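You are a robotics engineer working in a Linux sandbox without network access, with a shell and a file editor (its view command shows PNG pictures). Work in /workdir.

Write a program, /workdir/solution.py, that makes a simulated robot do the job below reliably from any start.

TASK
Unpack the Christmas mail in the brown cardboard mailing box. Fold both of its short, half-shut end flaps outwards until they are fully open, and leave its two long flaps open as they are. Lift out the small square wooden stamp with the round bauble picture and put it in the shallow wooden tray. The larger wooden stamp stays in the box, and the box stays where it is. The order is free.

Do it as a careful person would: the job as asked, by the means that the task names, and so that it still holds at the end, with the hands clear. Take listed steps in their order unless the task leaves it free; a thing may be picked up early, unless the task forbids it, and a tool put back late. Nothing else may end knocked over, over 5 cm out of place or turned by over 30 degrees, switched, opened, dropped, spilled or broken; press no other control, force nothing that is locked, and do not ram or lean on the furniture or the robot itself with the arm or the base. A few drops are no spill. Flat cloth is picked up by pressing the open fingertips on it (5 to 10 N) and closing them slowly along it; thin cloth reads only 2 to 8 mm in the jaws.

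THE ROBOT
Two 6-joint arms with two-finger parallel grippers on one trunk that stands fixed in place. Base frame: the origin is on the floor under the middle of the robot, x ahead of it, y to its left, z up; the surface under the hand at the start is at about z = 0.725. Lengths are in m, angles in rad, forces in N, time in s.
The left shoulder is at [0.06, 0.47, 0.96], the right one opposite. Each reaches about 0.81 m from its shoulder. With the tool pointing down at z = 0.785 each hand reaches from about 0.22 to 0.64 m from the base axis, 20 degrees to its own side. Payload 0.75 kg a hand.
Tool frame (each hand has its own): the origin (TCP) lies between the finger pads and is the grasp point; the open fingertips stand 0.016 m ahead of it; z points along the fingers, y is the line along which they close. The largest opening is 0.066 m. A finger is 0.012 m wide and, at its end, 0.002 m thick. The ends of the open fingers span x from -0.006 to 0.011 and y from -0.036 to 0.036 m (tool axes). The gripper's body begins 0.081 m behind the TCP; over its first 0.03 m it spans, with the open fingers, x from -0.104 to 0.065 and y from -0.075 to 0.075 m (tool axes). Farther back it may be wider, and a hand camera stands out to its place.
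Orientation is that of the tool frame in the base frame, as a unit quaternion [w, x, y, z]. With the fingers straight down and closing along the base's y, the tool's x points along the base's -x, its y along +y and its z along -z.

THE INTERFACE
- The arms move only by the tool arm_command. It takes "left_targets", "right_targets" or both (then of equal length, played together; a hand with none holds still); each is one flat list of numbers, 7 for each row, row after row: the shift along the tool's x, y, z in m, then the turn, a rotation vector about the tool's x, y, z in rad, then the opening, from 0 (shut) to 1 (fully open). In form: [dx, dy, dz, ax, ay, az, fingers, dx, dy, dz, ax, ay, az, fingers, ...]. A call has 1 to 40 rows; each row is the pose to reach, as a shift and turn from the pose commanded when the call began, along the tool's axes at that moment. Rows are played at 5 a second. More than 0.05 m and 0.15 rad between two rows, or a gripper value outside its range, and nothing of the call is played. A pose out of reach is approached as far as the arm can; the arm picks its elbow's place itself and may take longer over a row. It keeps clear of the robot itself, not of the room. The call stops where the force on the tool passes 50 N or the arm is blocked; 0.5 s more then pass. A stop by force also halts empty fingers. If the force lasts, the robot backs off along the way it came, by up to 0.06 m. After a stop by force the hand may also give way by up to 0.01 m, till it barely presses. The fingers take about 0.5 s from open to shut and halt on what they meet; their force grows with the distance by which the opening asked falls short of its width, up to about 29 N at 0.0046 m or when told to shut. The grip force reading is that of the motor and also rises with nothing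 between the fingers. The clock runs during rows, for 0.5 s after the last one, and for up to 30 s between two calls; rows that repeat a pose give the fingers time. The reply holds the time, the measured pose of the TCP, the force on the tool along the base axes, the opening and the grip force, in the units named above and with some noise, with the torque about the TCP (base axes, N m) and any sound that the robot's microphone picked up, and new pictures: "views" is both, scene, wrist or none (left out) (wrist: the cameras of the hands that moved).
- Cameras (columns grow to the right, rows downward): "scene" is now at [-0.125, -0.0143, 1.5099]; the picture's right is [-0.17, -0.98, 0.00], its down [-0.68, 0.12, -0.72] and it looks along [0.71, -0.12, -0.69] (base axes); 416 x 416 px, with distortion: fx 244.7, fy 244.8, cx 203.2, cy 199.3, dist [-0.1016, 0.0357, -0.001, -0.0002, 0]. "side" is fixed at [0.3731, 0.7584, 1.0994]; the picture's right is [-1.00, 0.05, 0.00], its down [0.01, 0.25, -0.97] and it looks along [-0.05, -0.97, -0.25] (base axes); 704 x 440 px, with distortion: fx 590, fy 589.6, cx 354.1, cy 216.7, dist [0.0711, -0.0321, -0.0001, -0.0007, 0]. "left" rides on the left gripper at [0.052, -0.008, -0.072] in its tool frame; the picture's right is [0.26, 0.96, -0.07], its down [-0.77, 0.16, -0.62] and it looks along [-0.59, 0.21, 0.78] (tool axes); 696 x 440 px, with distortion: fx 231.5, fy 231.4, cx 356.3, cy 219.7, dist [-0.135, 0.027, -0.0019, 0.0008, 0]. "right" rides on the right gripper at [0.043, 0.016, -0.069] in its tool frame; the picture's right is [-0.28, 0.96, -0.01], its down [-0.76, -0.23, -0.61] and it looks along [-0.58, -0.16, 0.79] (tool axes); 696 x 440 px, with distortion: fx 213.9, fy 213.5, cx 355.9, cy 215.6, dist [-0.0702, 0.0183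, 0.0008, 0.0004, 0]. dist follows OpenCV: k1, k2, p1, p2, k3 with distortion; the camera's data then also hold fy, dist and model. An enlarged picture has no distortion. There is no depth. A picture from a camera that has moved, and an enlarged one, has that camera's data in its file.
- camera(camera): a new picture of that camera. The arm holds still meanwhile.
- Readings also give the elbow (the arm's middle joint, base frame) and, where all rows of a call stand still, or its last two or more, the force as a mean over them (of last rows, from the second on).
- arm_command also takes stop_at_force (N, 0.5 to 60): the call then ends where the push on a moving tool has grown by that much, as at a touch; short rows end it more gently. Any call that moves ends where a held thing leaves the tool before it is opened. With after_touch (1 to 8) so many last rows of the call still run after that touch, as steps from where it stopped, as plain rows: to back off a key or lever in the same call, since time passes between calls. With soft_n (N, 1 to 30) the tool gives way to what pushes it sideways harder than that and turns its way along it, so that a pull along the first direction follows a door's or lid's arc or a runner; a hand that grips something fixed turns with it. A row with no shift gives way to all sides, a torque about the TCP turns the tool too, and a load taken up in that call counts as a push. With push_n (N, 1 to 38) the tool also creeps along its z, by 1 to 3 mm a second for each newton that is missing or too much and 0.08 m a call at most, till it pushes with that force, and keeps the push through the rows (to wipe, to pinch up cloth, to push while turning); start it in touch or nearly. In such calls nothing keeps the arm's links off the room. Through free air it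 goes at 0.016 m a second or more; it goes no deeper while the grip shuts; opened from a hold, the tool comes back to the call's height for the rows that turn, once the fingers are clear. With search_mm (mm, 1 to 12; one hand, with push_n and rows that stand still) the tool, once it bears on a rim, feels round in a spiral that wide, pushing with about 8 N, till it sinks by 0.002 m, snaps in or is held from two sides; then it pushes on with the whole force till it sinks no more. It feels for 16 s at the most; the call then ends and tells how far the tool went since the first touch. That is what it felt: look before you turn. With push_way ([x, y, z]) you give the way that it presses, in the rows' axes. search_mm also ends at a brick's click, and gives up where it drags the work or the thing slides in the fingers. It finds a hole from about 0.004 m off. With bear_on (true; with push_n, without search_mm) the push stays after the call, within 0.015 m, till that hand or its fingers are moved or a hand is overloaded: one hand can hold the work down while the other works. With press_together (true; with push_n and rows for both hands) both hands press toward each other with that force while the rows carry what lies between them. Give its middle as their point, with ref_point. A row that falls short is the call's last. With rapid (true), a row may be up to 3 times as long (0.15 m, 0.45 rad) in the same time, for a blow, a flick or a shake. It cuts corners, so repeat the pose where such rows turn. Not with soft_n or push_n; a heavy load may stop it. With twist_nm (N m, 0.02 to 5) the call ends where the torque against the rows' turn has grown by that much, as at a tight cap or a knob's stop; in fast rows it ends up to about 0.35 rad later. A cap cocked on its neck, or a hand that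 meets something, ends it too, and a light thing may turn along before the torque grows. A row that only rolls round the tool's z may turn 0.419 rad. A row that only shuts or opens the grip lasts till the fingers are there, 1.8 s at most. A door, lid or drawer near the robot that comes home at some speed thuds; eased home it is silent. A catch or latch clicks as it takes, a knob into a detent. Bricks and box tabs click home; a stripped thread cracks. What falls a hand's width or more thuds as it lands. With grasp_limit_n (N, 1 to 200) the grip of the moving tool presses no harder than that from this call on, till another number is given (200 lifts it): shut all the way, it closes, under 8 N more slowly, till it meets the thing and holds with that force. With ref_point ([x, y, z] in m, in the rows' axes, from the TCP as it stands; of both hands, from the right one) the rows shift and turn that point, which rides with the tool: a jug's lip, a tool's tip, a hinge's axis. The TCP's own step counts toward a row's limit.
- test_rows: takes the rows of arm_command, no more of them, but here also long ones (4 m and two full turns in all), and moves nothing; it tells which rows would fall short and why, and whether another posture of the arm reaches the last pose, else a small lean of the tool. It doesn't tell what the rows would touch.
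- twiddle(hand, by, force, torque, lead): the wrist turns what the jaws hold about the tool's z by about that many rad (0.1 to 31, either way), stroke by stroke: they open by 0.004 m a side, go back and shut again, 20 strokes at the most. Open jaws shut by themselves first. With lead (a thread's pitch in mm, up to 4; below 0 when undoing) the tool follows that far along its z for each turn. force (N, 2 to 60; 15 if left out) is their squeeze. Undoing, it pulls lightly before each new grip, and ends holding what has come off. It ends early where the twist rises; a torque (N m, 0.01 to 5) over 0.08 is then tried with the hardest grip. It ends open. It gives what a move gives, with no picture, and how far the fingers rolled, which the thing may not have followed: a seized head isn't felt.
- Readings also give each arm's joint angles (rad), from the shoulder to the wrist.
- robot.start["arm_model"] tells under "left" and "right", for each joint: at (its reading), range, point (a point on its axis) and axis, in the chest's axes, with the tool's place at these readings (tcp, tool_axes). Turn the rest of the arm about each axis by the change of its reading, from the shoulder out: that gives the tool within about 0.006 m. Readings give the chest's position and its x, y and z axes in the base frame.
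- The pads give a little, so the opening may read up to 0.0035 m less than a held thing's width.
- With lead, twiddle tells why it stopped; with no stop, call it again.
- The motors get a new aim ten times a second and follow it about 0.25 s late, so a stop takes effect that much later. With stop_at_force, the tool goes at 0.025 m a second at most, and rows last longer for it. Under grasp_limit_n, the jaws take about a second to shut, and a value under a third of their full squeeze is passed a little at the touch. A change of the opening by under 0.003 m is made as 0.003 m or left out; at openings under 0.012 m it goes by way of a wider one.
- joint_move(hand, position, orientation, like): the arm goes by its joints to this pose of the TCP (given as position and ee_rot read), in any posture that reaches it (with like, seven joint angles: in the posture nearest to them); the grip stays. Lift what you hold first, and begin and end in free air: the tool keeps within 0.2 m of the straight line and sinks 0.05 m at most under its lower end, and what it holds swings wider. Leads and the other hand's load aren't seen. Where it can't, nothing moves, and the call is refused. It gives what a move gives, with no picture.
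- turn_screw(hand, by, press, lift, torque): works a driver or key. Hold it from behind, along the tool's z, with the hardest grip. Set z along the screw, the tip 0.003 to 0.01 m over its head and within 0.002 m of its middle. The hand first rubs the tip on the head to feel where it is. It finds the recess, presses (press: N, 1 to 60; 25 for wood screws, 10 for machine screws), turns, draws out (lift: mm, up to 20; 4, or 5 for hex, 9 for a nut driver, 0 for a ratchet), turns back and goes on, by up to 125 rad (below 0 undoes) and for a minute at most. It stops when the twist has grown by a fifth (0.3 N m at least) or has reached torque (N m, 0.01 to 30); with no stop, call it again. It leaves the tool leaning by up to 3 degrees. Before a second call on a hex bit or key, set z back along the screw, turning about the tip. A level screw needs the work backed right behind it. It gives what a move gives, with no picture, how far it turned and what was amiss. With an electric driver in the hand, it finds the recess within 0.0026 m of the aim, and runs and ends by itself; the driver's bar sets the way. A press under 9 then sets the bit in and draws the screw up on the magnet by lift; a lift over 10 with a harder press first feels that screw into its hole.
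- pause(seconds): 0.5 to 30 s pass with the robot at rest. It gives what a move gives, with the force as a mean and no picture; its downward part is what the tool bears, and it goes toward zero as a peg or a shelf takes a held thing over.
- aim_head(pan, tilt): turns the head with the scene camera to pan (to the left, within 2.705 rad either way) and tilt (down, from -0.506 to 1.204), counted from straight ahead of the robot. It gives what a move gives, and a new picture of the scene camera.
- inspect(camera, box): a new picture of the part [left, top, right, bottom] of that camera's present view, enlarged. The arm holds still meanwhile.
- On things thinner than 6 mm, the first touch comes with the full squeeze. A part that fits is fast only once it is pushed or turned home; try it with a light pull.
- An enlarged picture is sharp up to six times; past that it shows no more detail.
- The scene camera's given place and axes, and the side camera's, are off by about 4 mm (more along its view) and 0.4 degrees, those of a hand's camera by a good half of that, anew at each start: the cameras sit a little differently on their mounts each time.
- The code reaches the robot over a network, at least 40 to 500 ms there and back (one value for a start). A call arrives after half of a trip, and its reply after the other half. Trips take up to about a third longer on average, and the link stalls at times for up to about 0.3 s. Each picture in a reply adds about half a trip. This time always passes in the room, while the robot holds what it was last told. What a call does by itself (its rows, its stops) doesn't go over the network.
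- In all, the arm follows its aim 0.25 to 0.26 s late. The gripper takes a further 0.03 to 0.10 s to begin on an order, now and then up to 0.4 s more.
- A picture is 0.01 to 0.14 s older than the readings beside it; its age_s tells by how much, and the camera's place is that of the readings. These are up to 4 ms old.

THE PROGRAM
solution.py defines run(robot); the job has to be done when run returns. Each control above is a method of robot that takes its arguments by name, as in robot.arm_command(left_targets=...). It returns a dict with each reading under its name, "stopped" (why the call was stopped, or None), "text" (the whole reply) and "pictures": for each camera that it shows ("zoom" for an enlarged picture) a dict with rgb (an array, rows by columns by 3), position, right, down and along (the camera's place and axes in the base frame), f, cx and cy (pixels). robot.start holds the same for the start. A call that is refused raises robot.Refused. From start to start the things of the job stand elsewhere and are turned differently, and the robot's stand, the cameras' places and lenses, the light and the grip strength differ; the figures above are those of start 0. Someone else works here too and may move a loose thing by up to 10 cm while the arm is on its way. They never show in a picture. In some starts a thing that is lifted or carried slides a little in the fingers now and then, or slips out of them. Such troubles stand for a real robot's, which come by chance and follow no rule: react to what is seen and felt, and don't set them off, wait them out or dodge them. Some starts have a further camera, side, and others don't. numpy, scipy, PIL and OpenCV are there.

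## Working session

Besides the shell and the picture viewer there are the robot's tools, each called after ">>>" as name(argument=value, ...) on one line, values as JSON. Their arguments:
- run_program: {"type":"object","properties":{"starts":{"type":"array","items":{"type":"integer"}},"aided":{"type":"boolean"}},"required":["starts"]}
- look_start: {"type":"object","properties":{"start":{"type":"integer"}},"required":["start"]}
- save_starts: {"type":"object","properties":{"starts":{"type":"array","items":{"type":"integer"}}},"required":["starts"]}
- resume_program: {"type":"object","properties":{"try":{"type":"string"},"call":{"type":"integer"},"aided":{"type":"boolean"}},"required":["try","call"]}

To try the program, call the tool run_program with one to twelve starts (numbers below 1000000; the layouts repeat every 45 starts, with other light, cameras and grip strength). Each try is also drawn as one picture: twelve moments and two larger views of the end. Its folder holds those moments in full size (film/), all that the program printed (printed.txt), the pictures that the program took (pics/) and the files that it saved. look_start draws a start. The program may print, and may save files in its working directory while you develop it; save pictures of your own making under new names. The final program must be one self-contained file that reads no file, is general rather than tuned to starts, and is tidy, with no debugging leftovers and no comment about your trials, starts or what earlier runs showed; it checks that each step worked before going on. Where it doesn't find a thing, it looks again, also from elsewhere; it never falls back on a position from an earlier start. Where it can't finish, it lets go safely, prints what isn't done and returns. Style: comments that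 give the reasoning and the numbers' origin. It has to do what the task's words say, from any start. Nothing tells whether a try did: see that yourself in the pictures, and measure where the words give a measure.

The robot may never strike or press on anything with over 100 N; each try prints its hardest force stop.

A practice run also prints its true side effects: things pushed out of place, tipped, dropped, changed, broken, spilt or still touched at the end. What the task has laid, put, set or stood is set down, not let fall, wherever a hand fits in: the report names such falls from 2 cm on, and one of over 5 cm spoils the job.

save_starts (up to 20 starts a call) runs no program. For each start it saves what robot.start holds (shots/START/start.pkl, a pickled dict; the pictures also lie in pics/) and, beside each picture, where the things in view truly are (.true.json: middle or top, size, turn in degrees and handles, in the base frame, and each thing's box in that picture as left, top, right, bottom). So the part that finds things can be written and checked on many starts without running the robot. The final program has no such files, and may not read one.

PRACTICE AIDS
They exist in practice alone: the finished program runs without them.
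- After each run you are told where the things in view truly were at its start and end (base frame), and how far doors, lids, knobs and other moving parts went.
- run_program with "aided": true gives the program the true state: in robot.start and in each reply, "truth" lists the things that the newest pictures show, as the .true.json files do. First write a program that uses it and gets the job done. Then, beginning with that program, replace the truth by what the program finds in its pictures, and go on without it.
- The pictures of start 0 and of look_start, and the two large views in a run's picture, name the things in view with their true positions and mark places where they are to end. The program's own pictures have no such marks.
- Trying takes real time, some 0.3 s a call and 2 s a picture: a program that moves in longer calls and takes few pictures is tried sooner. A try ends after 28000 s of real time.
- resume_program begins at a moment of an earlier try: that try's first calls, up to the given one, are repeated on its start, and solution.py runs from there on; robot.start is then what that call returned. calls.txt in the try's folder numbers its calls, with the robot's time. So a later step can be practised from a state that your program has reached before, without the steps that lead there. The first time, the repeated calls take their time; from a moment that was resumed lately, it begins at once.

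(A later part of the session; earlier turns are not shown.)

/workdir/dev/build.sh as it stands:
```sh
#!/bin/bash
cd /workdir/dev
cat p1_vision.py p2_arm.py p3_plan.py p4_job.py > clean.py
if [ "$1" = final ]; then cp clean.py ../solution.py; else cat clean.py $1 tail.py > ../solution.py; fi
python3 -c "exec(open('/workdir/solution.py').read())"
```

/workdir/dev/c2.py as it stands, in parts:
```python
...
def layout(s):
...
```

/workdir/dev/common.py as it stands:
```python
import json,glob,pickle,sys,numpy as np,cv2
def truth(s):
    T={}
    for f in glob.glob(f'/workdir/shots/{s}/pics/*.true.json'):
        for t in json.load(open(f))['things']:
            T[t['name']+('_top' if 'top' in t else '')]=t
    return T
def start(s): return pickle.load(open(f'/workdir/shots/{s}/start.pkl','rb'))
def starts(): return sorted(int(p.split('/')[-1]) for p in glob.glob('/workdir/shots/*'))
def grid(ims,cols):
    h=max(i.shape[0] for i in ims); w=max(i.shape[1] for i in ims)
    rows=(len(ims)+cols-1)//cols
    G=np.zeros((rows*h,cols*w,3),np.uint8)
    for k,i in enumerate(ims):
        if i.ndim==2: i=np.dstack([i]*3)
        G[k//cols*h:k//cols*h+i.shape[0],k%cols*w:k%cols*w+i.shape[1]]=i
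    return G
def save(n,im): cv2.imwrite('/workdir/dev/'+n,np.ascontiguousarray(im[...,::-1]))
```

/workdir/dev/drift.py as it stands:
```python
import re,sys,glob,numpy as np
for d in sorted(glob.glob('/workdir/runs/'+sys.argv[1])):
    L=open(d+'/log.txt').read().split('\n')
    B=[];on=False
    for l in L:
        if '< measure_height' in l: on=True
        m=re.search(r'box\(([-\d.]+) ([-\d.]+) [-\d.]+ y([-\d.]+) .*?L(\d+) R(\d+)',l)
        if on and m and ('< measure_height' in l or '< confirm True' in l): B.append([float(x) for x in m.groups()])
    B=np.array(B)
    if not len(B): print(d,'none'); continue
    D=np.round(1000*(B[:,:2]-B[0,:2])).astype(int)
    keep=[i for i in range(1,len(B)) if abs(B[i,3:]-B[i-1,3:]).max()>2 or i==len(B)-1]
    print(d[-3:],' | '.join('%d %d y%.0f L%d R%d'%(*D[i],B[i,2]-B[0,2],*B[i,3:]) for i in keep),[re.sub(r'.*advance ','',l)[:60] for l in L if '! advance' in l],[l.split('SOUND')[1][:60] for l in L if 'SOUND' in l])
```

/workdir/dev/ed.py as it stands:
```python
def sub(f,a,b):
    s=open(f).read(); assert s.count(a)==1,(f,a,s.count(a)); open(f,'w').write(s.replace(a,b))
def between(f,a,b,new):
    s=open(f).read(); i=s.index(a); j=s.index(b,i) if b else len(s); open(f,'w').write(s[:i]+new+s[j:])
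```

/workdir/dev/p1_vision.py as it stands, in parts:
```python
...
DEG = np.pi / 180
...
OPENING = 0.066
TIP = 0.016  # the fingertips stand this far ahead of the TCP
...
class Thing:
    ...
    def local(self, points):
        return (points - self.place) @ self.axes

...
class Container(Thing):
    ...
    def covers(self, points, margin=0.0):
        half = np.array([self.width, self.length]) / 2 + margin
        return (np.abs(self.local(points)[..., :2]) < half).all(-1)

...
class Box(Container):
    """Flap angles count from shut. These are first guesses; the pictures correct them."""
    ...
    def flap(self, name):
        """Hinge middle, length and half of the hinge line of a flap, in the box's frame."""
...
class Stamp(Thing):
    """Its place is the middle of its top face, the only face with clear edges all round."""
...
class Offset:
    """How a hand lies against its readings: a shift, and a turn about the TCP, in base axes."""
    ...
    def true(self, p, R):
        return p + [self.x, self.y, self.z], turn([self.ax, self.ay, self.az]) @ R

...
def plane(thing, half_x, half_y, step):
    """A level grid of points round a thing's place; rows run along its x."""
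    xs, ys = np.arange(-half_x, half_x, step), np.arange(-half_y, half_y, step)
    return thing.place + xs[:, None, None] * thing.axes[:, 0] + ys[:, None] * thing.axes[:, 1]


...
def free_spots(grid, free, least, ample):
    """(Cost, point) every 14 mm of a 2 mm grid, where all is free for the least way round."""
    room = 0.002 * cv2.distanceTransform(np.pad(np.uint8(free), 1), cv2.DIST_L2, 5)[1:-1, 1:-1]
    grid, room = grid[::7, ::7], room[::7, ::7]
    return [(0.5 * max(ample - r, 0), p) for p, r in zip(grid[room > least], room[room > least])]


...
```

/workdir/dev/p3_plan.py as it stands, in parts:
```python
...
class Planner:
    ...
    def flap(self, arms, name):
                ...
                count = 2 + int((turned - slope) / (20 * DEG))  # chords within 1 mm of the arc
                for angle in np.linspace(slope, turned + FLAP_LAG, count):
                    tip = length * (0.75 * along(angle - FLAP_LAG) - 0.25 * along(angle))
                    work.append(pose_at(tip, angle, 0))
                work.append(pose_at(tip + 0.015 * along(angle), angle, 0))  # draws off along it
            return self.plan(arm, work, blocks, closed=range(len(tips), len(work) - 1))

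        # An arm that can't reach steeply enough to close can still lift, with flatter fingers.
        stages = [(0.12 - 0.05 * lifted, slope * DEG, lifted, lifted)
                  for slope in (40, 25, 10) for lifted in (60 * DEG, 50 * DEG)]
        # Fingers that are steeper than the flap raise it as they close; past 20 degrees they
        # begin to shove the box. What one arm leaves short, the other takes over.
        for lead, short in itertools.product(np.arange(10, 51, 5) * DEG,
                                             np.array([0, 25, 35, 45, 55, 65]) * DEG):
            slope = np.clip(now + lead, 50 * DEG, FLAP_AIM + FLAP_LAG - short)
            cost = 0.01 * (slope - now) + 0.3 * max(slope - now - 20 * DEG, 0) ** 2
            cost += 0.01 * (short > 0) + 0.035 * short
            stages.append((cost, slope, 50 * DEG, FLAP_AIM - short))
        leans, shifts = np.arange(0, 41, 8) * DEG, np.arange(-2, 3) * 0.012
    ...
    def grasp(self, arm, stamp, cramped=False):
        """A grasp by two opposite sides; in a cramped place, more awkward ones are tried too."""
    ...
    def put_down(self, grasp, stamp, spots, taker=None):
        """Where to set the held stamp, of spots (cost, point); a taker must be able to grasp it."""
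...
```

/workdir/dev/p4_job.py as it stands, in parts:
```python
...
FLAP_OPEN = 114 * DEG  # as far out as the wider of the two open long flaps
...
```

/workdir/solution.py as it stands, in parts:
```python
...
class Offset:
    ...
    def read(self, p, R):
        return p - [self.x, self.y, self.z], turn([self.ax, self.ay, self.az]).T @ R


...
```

```bash
cd /workdir/dev; python3 drift.py '024*'
```

```text
251 0 -2 y0 L122 R31 | 0 -2 y0 L122 R60 | 0 -1 y0 L122 R81 | 0 2 y-0 L122 R123 | 0 2 y-0 L122 R123 [] []
253 -1 0 y0 L135 R33 | -1 0 y0 L135 R58 | 0 0 y0 L135 R122 | 0 0 y0 L135 R122 [] []
254 3 -8 y-1 L118 R33 | 3 -8 y-1 L118 R56 | 2 -6 y-2 L118 R117 | 1 -6 y-2 L118 R117 [] []
255 0 1 y0 L127 R33 | 0 1 y0 L127 R79 | 3 1 y2 L127 R119 | 4 1 y2 L127 R119 [] []
256 -5 -1 y1 L124 R31 | -4 -1 y1 L124 R59 | 0 5 y2 L124 R121 | 0 4 y2 L124 R121 [] []
257 -3 -4 y1 L137 R33 | -3 -4 y1 L136 R76 | -3 -1 y0 L137 R125 | -3 -1 y0 L137 R125 [] []
258 5 -9 y-2 L122 R33 | 4 -10 y-2 L122 R84 | 5 -10 y-2 L122 R119 | 5 -10 y-2 L122 R119 [] []
259 -2 1 y1 L124 R31 | -2 1 y1 L124 R73 | -3 1 y0 L124 R121 | -3 1 y0 L124 R121 [] []
260 -5 -4 y-2 L127 R33 | -5 -4 y-2 L127 R59 | -3 2 y-1 L127 R122 | -3 2 y-1 L128 R122 [] []
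261 1 -2 y-0 L128 R33 | 2 -1 y0 L128 R73 | 0 5 y-0 L129 R122 | 0 5 y-0 L128 R122 [] []
262 1 -13 y-2 L121 R33 | 1 -7 y-2 L122 R86 | -2 -3 y-3 L122 R134 | -2 -3 y-3 L122 R134 [] []
263 -1 -4 y0 L125 R31 | -1 -3 y0 L125 R59 | -2 -4 y-0 L125 R80 | -2 2 y-1 L125 R124 | -2 2 y-1 L125 R124 [] []
```

View /workdir/runs/024_start263/film.png

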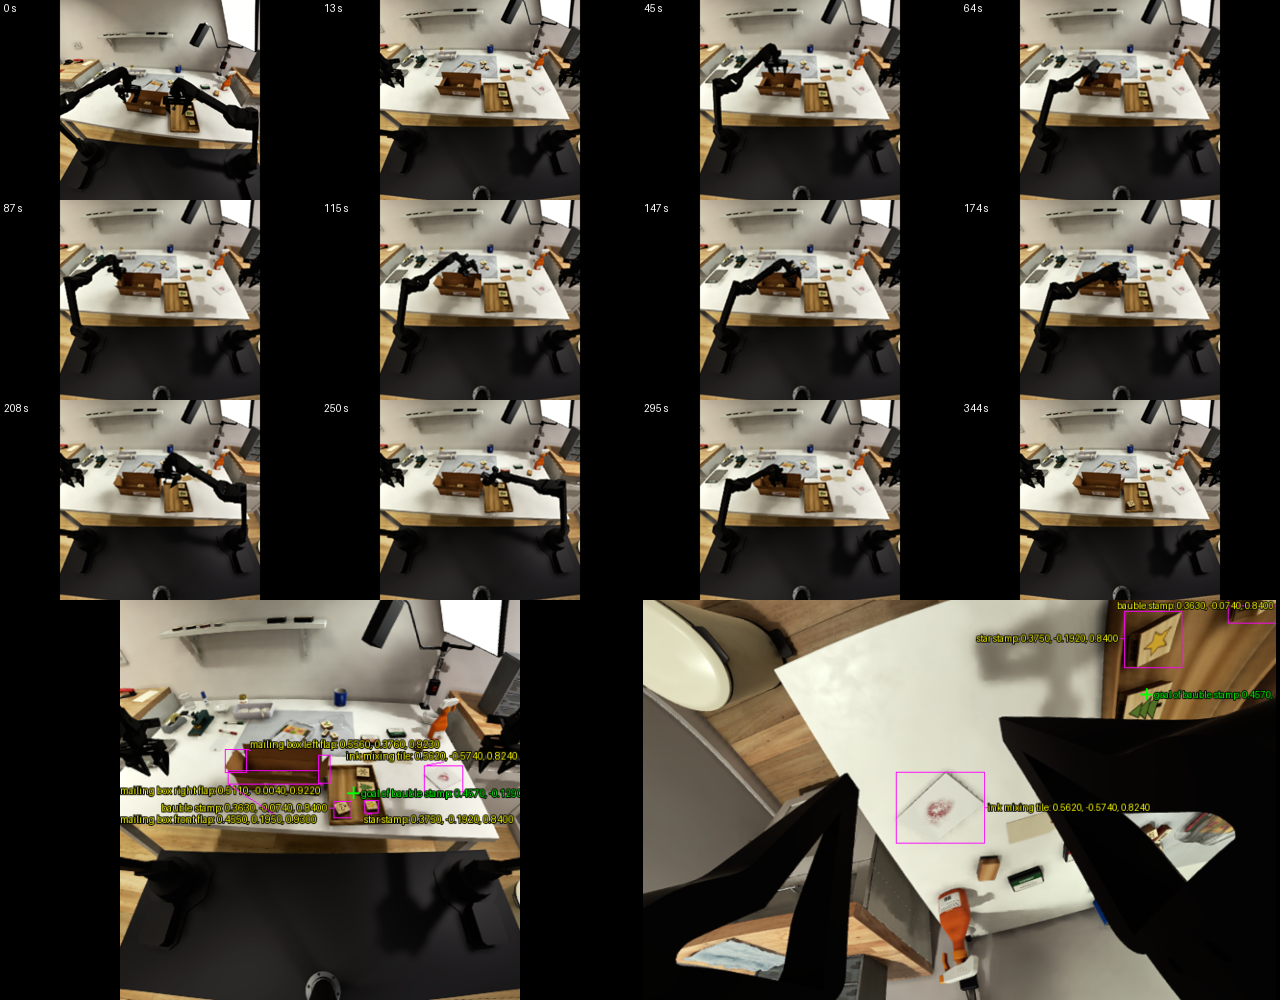

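```bash
cd /workdir/dev && grep -l "rng\|random" *.py; python3 - <<'E'
import json,glob,numpy as np
np.set_printoptions(suppress=True,precision=3,linewidth=200)
R=[]
for f in sorted(glob.glob('/workdir/shots/*/pics/*scene*.true.json')):
    T=json.load(open(f)); T=T if isinstance(T,list) else T.get('things',T)
    T={t['name']:t for t in T if 'top' not in t}
    b=T['mailing box']; t=T.get('wooden stamp tray')
    if t: R.append([*b['centre'][:2],b['foot_top_z'][0],b['yaw']+90,*b['size'],*t['centre'][:2],*t['size'],b['centre'][1]-b['size'][0]/2])
R=np.array(R); print(len(R)); print(np.percentile(R,[0,10,50,90,100],axis=0)); print(np.corrcoef(R.T)[2].round(2))
E
```

```text
a2.py
c2.py
c3.py
c4.py
e4.py
g6.py
x_drop.py
45
[[ 0.424  0.062  0.692 -9.     0.287  0.109  0.064  0.371 -0.373  0.258  0.177  0.025 -0.109]
 [ 0.455  0.098  0.702 -7.     0.294  0.111  0.065  0.386 -0.31   0.266  0.179  0.025 -0.078]
 [ 0.501  0.134  0.73   0.     0.316  0.12   0.073  0.457 -0.248  0.296  0.195  0.028 -0.029]
 [ 0.537  0.185  0.808  7.     0.358  0.135  0.081  0.507 -0.162  0.33   0.217  0.031  0.02 ]
 [ 0.548  0.217  0.821  9.     0.369  0.14   0.083  0.533 -0.083  0.339  0.229  0.032  0.07 ]]
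[ 0.26 -0.04  1.   -0.09  0.88  0.88  0.77  0.1  -0.33  0.78  0.77  0.72 -0.3 ]
```

```bash
cd /workdir/dev && cat c3.py; echo ------; cat c4.py
```

```text
# how often a fallen stamp can be grasped
from c2 import *
import c2
kinds=sys.argv[1].split(',')
for kind in kinds:
    res=''; t0=time.time()
    for s in range(45):
        arms,box,tray,T=layout(s); box.left=box.right=122*DEG; box.front=116*DEG; box.back=99*DEG
        g=np.random.default_rng(s); side,_,th=T['bauble stamp']['size']; yaw=g.uniform(0,90)*DEG
        half=side/2*(abs(np.cos(yaw))+abs(np.sin(yaw)))
        if kind=='top': p=[g.uniform(-.018,.018),g.uniform(-.018,.018),.004+2*th]
        if kind=='floor': p=[g.uniform(-1,1)*(box.width/2-half-.004),g.choice([-1,-1,1])*g.uniform(side*.92+half+.002,box.length/2-half-.005),.004+th]
        if kind=='front': p=[-box.width/2-half-g.uniform(0,.04),g.uniform(-.1,.02),th]
        st=Stamp(*(box.place+box.axes@p),box.yaw+yaw,side)
        P=Planner(box,tray); pl=P.grasp(arms[0],st) or P.grasp(arms[1],st) or P.grasp(arms[0],st,True) or P.grasp(arms[1],st,True)
        res+=pl.arm.side[0] if pl else '.'
        if len(sys.argv)>2: print(s,np.round(p,3),st.place,round(yaw/DEG),pl and pl.hold)
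    print(kind,res,45-res.count('.'),'%.0fs'%(time.time()-t0),flush=True)
------
# how much room the best grasp of a fallen stamp leaves
from c2 import *
from scipy.optimize import minimize
def best(P,arm,st,maxtilt=15):
    skewmax=max(a for a in np.arange(0,30)*DEG if st.side/np.cos(a)+.016*np.tan(a)<=0.058 or a==0)
    def pose(v,k): 
        p,R=holding(st.place,st.yaw+k*np.pi/2+v[0],v[1],v[2]*.04,v[3]); return p+Z*v[4]*.04,R
    def f(v,k):
        p,R=pose(v,k); sr=arm.spare_reach((p,R))
        pts=p+HAND@R.T; b=P.blocks
        half=np.linalg.norm(b[:,1:],axis=2); loc=(pts-b[:,:1])@unit(b[:,1:]).transpose(0,2,1)
        return -min(distances(pts,b).min(),sr)
    out=[]
    g=np.random.default_rng(0); lo=np.array([-skewmax,-.6,-.3,-maxtilt*DEG,0]); hi=np.array([skewmax,.6,.3,maxtilt*DEG,.15])
    for k in range(4):
        for v in g.uniform(lo,hi,(500,5)):
            p,R=pose(v,k)
            if arm.spare_reach((p,R))<.005: continue
            r=P.room(arm,[(p+Z*h,R) for h in (0,.01,.02,.035)],P.blocks)
            out.append((r,k,v))
    return max(out,key=lambda o:o[0]) if out else (-.001,0,np.zeros(5))
for kind in sys.argv[1].split(','):
  for df,db in ((0,0),(20,0),(20,20)):
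    res=[]; t0=time.time()
    for s in range(45):
        arms,box,tray,T=layout(s); box.left=box.right=122*DEG; box.front=(116+df)*DEG; box.back=(99+db)*DEG
        g=np.random.default_rng(s); side,_,th=T['bauble stamp']['size']; yaw=g.uniform(0,90)*DEG
        half=side/2*(abs(np.cos(yaw))+abs(np.sin(yaw)))
        if kind=='top': p=[g.uniform(-.018,.018),g.uniform(-.018,.018),.004+2*th]
        if kind=='floor': p=[g.uniform(-1,1)*(box.width/2-half-.004),g.choice([-1,-1,1])*g.uniform(side*.92+half+.002,box.length/2-half-.005),.004+th]
        st=Stamp(*(box.place+box.axes@p),box.yaw+yaw,side)
        P=Planner(box,tray); r=max(best(P,a,st)[0] for a in arms)
        res.append(round(r*1e3))
    print(kind,df,db,*res,'|',(np.array(res)>=3).sum(),'%.0fs'%(time.time()-t0),flush=True)
```

```bash
cd /workdir/dev && cat c2.py | head -30; cat > g8.py <<'E'
# planner coverage on made-up layouts
from c2 import *
fails=[];N=0;t0=time.time();stages=[]
for k in range(int(sys.argv[1]),400,2):
    if time.time()-t0>480: break
    g=np.random.default_rng(k)
    arms,box,tray,T=layout(k%45); box.front=116*DEG; box.back=99*DEG; box.left=31*DEG; box.right=33*DEG
    for a in arms: a.offset=Offset(*g.normal(0,.005,3),*g.normal(0,2.5*DEG,3))
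    box.x=g.uniform(.42,.565); box.y=g.uniform(.05,.225); box.yaw=g.uniform(-10,10)*DEG
    while True:
        tray.x=g.uniform(.37,.54); tray.y=g.uniform(-.38,-.08); tray.yaw=g.uniform(-np.pi,np.pi)
        if not box.covers(plane(tray,tray.width/2,tray.length/2,.005),.03).any(): break
    side,_,th=T['bauble stamp']['size']; N+=1; why=None; n=0
    for name in ('left','right'):
        for _ in range(5):
            if getattr(box,name)>FLAP_OPEN: break
            pl=Planner(box,tray).flap(arms,name); n+=1
            if not pl: why='%s flap at %.0f'%(name,getattr(box,name)/DEG); break
            p,R=pl.work[pl.closed[-1]] if len(pl.closed) else pl.work[-1]
            out=Box.OUTWARD[name]; gap=0 if len(pl.closed) else OPENING
            d=box.local(p+R@[.002,-out[1]*gap/2,TIP])-box.flap(name)[0]
            setattr(box,name,np.arctan2(d[2],-d@out)+(3*DEG if len(pl.closed) else -8*DEG))
        else: why='%s flap loops at %.0f'%(name,getattr(box,name)/DEG)
    stages.append(n)
    box.left=box.right=122*DEG; P=Planner(box,tray)
    st=Stamp(*(box.place+Z*(.004+2*th)),box.yaw,side)
    gr=P.grasp(arms[0],st) or P.grasp(arms[0],st,True)
    if not gr: why='grasp'
    else:
        grid=plane(Thing(.35,0,box.z,0),.2,.25,.002); free=~box.covers(grid,.02)&~tray.covers(grid,.01)&(grid[...,0]>.25)&(grid[...,0]<box.x)
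        spots=[(c+.03*abs(p[1]),p) for c,p in free_spots(grid,free,.71*side,.05)]
        pd=P.put_down(gr,st,spots,arms[1])
        if not pd: why='table'
    if why: print(k,why,np.round([*box.place,box.yaw/DEG,box.length,tray.x,tray.y,tray.yaw/DEG],3),flush=True)
print(N,np.bincount(stages))
E
(timeout 570 python3 g8.py 0 > o1.txt 2>&1 & timeout 570 python3 g8.py 1 > o2.txt 2>&1; wait); cat o1.txt o2.txt
```

```text
from common import *
import time
for f in ('p1_vision.py','p2_arm.py','p3_plan.py'): exec(open(f).read())
np.set_printoptions(suppress=True,linewidth=200,precision=3)
class Rb: pass
bp=best_plan
def best_plan(options,make):
    def mk(*a):
        p=make(*a)
        if p: p.work=type('L',(list,),{})(p.work); p.work.args=a; p.work.room=p.score
        return p
    return bp(options,mk)
def layout(s):
    rb=Rb(); rb.start=start(s%45); T=truth(s%45); arms=Arm(rb,'left'),Arm(rb,'right')
    b=T['mailing box']; t=T['wooden stamp tray']
    box=Box(*b['centre'][:2],b['foot_top_z'][0],(b['yaw']+90)*DEG,*b['size'])
    tray=Tray(*t['centre'][:2],t['foot_top_z'][0],(t['yaw']+90)*DEG,*t['size'])
    if s>=45:
        g=np.random.default_rng(s); box.x,box.y,box.z,box.yaw=g.uniform(.41,.565),g.uniform(.04,.235),g.uniform(.68,.83),g.uniform(-10,10)*DEG
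        tray.z=box.z; tray.y=min(tray.y,box.y-.36)
        for a in arms: a.offset=Offset(*g.normal(0,.005,3),*g.normal(0,.04,3))
    return arms,box,tray,T
if __name__=='__main__':
  for s in map(int,sys.argv[1:]):
    arms,box,tray,T=layout(s); o='%2d'%s; t0=time.time()
    for name in ('left','right'):
        o+=' |'
        while getattr(box,name)<FLAP_AIM-.1:
            p=Planner(box,tray).flap(arms,name)
            if not p: o+=' NONE %s'%box.place; break
Traceback (most recent call last):
  File "/workdir/dev/g8.py", line 16, in <module>
    if getattr(box,name)>FLAP_OPEN: break
                         ^^^^^^^^^
NameError: name 'FLAP_OPEN' is not defined
Traceback (most recent call last):
  File "/workdir/dev/g8.py", line 16, in <module>
    if getattr(box,name)>FLAP_OPEN: break
                         ^^^^^^^^^
NameError: name 'FLAP_OPEN' is not defined
```

```bash
cd /workdir/dev && sed -i 's/^fails=\[\];/FLAP_OPEN=114*DEG;fails=[];/' g8.py && (timeout 570 python3 g8.py 0 > o1.txt 2>&1 & timeout 570 python3 g8.py 1 > o2.txt 2>&1; wait); cat o1.txt o2.txt
```

```text
112 right flap at 52 [  0.56    0.189   0.79    9.69    0.346   0.457  -0.324 112.025]
238 right flap at 52 [ 0.564  0.183  0.817  8.185  0.349  0.477 -0.255 82.958]
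186 [  0   0  26 122  38]
153 [ 0  0 14 98 41]
```

```bash
cd /workdir/dev && cat > g9.py <<'E'
from c2 import *
import c2
for k in (112,238):
    g=np.random.default_rng(k)
    arms,box,tray,T=layout(k%45); box.front=116*DEG; box.back=99*DEG; box.left=121*DEG
    for a in arms: a.offset=Offset(*g.normal(0,.005,3),*g.normal(0,2.5*DEG,3))
    box.x=g.uniform(.42,.565); box.y=g.uniform(.05,.225); box.yaw=g.uniform(-10,10)*DEG
    tray.y=-.35
    for a in (33,45,52,56,60,65,70,80,90):
        box.right=a*DEG
        for arm in arms:
            p=Planner(box,tray).flap([arm],'right'); print(k,a,arm.side,p and (np.round(np.array(p.work.args[1:5])/DEG),round(p.score,3)),end=' ; ')
        print()
E
python3 g9.py
```

```text
112 33 left (array([40., 60., 60., 16.]), np.float64(-0.055)) ; 112 33 right None ; 
112 45 left (array([25., 60., 60.,  8.]), np.float64(-0.053)) ; 112 45 right None ; 
112 52 left None ; 112 52 right None ; 
112 56 left None ; 112 56 right None ; 
112 60 left None ; 112 60 right (array([110.,  50., 121.,  40.]), np.float64(-0.1)) ; 
112 65 left None ; 112 65 right (array([110.,  50., 121.,  40.]), np.float64(-0.072)) ; 
112 70 left None ; 112 70 right (array([110.,  50., 121.,  40.]), np.float64(-0.05)) ; 
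112 80 left None ; 112 80 right (array([110.,  50., 121.,  40.]), np.float64(-0.009)) ; 
112 90 left None ; 112 90 right (array([110.,  50., 121.,  40.]), np.float64(0.003)) ; 
238 33 left (array([40., 60., 60.,  0.]), np.float64(-0.049)) ; 238 33 right None ; 
238 45 left (array([40., 60., 60.,  0.]), np.float64(-0.049)) ; 238 45 right None ; 
238 52 left None ; 238 52 right None ; 
238 56 left None ; 238 56 right (array([101.,  50.,  96.,  40.]), np.float64(-0.1)) ; 
238 60 left None ; 238 60 right (array([100.,  50.,  96.,  40.]), np.float64(-0.076)) ; 
238 65 left None ; 238 65 right (array([100.,  50.,  96.,  40.]), np.float64(-0.058)) ; 
238 70 left None ; 238 70 right (array([110.,  50., 121.,  32.]), np.float64(-0.034)) ; 
238 80 left None ; 238 80 right (array([105.,  50., 121.,  32.]), np.float64(-0.001)) ; 
238 90 left None ; 238 90 right (array([110.,  50., 121.,  32.]), np.float64(0.006)) ; 
```

```bash
cd /workdir/dev && python3 - <<'E'
from ed import *
sub('p3_plan.py','''        stages = [(0.12 - 0.05 * lifted, slope * DEG, lifted, lifted)
                  for slope in (40, 25, 10) for lifted in (60 * DEG, 50 * DEG)]
''','''        # Past 60 degrees that is mostly a sideways push, and so the last resort.
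        stages = [(cost, slope * DEG, lifted * DEG, lifted * DEG) for slope in (40, 25, 10)
                  for lifted, cost in ((50, 0.076), (60, 0.068), (70, 0.1), (80, 0.13))]
''')
E
python3 g9.py; ./build.sh final; sed -n '/^# The job/,$p' ../solution.py | head -5; wc -l ../solution.py; grep -n -i "start\b\|trial\|tried\|earlier\|debug\|truth" ../solution.py
```

```text
112 33 left (array([40., 60., 60., 16.]), np.float64(-0.056)) ; 112 33 right None ; 
112 45 left (array([25., 60., 60.,  8.]), np.float64(-0.053)) ; 112 45 right None ; 
112 52 left (array([25., 70., 70.,  8.]), np.float64(-0.084)) ; 112 52 right None ; 
112 56 left (array([25., 80., 80.,  0.]), np.float64(-0.113)) ; 112 56 right None ; 
112 60 left (array([25., 80., 80.,  0.]), np.float64(-0.112)) ; 112 60 right (array([110.,  50., 121.,  40.]), np.float64(-0.1)) ; 
112 65 left (array([25., 80., 80.,  0.]), np.float64(-0.112)) ; 112 65 right (array([110.,  50., 121.,  40.]), np.float64(-0.072)) ; 
112 70 left None ; 112 70 right (array([110.,  50., 121.,  40.]), np.float64(-0.05)) ; 
112 80 left None ; 112 80 right (array([110.,  50., 121.,  40.]), np.float64(-0.009)) ; 
112 90 left None ; 112 90 right (array([110.,  50., 121.,  40.]), np.float64(0.003)) ; 
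238 33 left (array([40., 60., 60.,  0.]), np.float64(-0.05)) ; 238 33 right None ; 
238 45 left (array([40., 60., 60.,  0.]), np.float64(-0.05)) ; 238 45 right None ; 
238 52 left (array([40., 70., 70.,  8.]), np.float64(-0.082)) ; 238 52 right None ; 
238 56 left (array([40., 80., 80.,  8.]), np.float64(-0.112)) ; 238 56 right (array([101.,  50.,  96.,  40.]), np.float64(-0.1)) ; 
238 60 left (array([25., 80., 80.,  0.]), np.float64(-0.112)) ; 238 60 right (array([100.,  50.,  96.,  40.]), np.float64(-0.076)) ; 
238 65 left (array([25., 80., 80.,  0.]), np.float64(-0.11)) ; 238 65 right (array([100.,  50.,  96.,  40.]), np.float64(-0.058)) ; 
238 70 left None ; 238 70 right (array([110.,  50., 121.,  32.]), np.float64(-0.034)) ; 
238 80 left None ; 238 80 right (array([105.,  50., 121.,  32.]), np.float64(-0.001)) ; 
238 90 left None ; 238 90 right (array([110.,  50., 121.,  32.]), np.float64(0.006)) ; 
# The job
# ---------------------------------------------------------------------------------------------

FLAP_OPEN = 114 * DEG  # as far out as the wider of the two open long flaps
ROUNDS = 24  # three or four for the flaps, two carries and the last look; the rest are retries
1518 ../solution.py
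427:def fit(things, views, free, reaches, others=(), gap=0.007, head_start=0.0):
431:    the search width in pixels for each round, the first of which begins head_start away from
447:    values = first + head_start
731:        model = robot.start["arm_model"][side]
733:        self.shoulder = chain[0] + robot.start["chest position"]
738:        self.white = white_of(robot.start["pictures"][side]["rgb"])
739:        self.note(robot.start)
740:        self.first_views = [View(robot.start["pictures"][side], self.white, self.read, Offset())]
789:    def trace(self, start, poses, step):
792:        p, R = self.offset.read(*start)
1058:        """A grasp by two opposite sides; in a cramped place, more awkward ones are tried too."""
1109:        self.white = white_of(robot.start["pictures"]["scene"]["rgb"])
1176:            [self.robot.start[arm.side + "_position"][2] for arm in self.arms]) - 0.27
1223:    def bare_between(self, start, goal):
1225:        (x, y, _), (dx, dy, _) = (start + goal) / 2, goal - start
1302:                        head_start=[0, aside, 0, 0, 0, 0])
```

```bash
cd /workdir/dev && python3 - <<'E'
from ed import *
sub('p4_job.py','# as far out as the wider','# about as far out as the wider')
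E
./build.sh final; md5sum ../solution.py; tail -22 ../solution.py; python3 - <<'E'
import ast,re
s=open('/workdir/solution.py').read(); t=ast.parse(s)
names=[n.name for n in ast.walk(t) if isinstance(n,(ast.FunctionDef,ast.ClassDef))]+[n.id for n in ast.walk(t) if isinstance(n,ast.Name) and isinstance(n.ctx,ast.Store)]+[n.attr for n in ast.walk(t) if isinstance(n,ast.Attribute) and isinstance(n.ctx,ast.Store)]
print('used once:',sorted({n for n in names if len(re.findall(r'\b%s\b'%n,s))<2})); print('open(' in s)
E
```

```text
b068810c174f3fedcb0d74a28c2f5dc8  ../solution.py
        """Whether the step went through. Be it a trouble, a refusal or a fit that ran wild, the
        answer is the same: look again, and in the end get the hands clear."""
        try:
            step()
        except Exception as trouble:
            print("Broke off:", trouble)
            return False
        return True


def run(robot):
    job = Job(robot)
    for _ in range(ROUNDS):
        job.attempt(job.advance)
        if not job.undone or job.misses > 2 * len(VIEWPOINTS):
            break
    if not any(job.attempt(job.clear_hands) for _ in range(3)):
        job.undone.append("clearing the hands")
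    if job.undone:
        print("Not done:", ", ".join(job.undone))
    else:
        print("Done: both end flaps are open and the bauble stamp lies in the tray.")
used once: []
False
```

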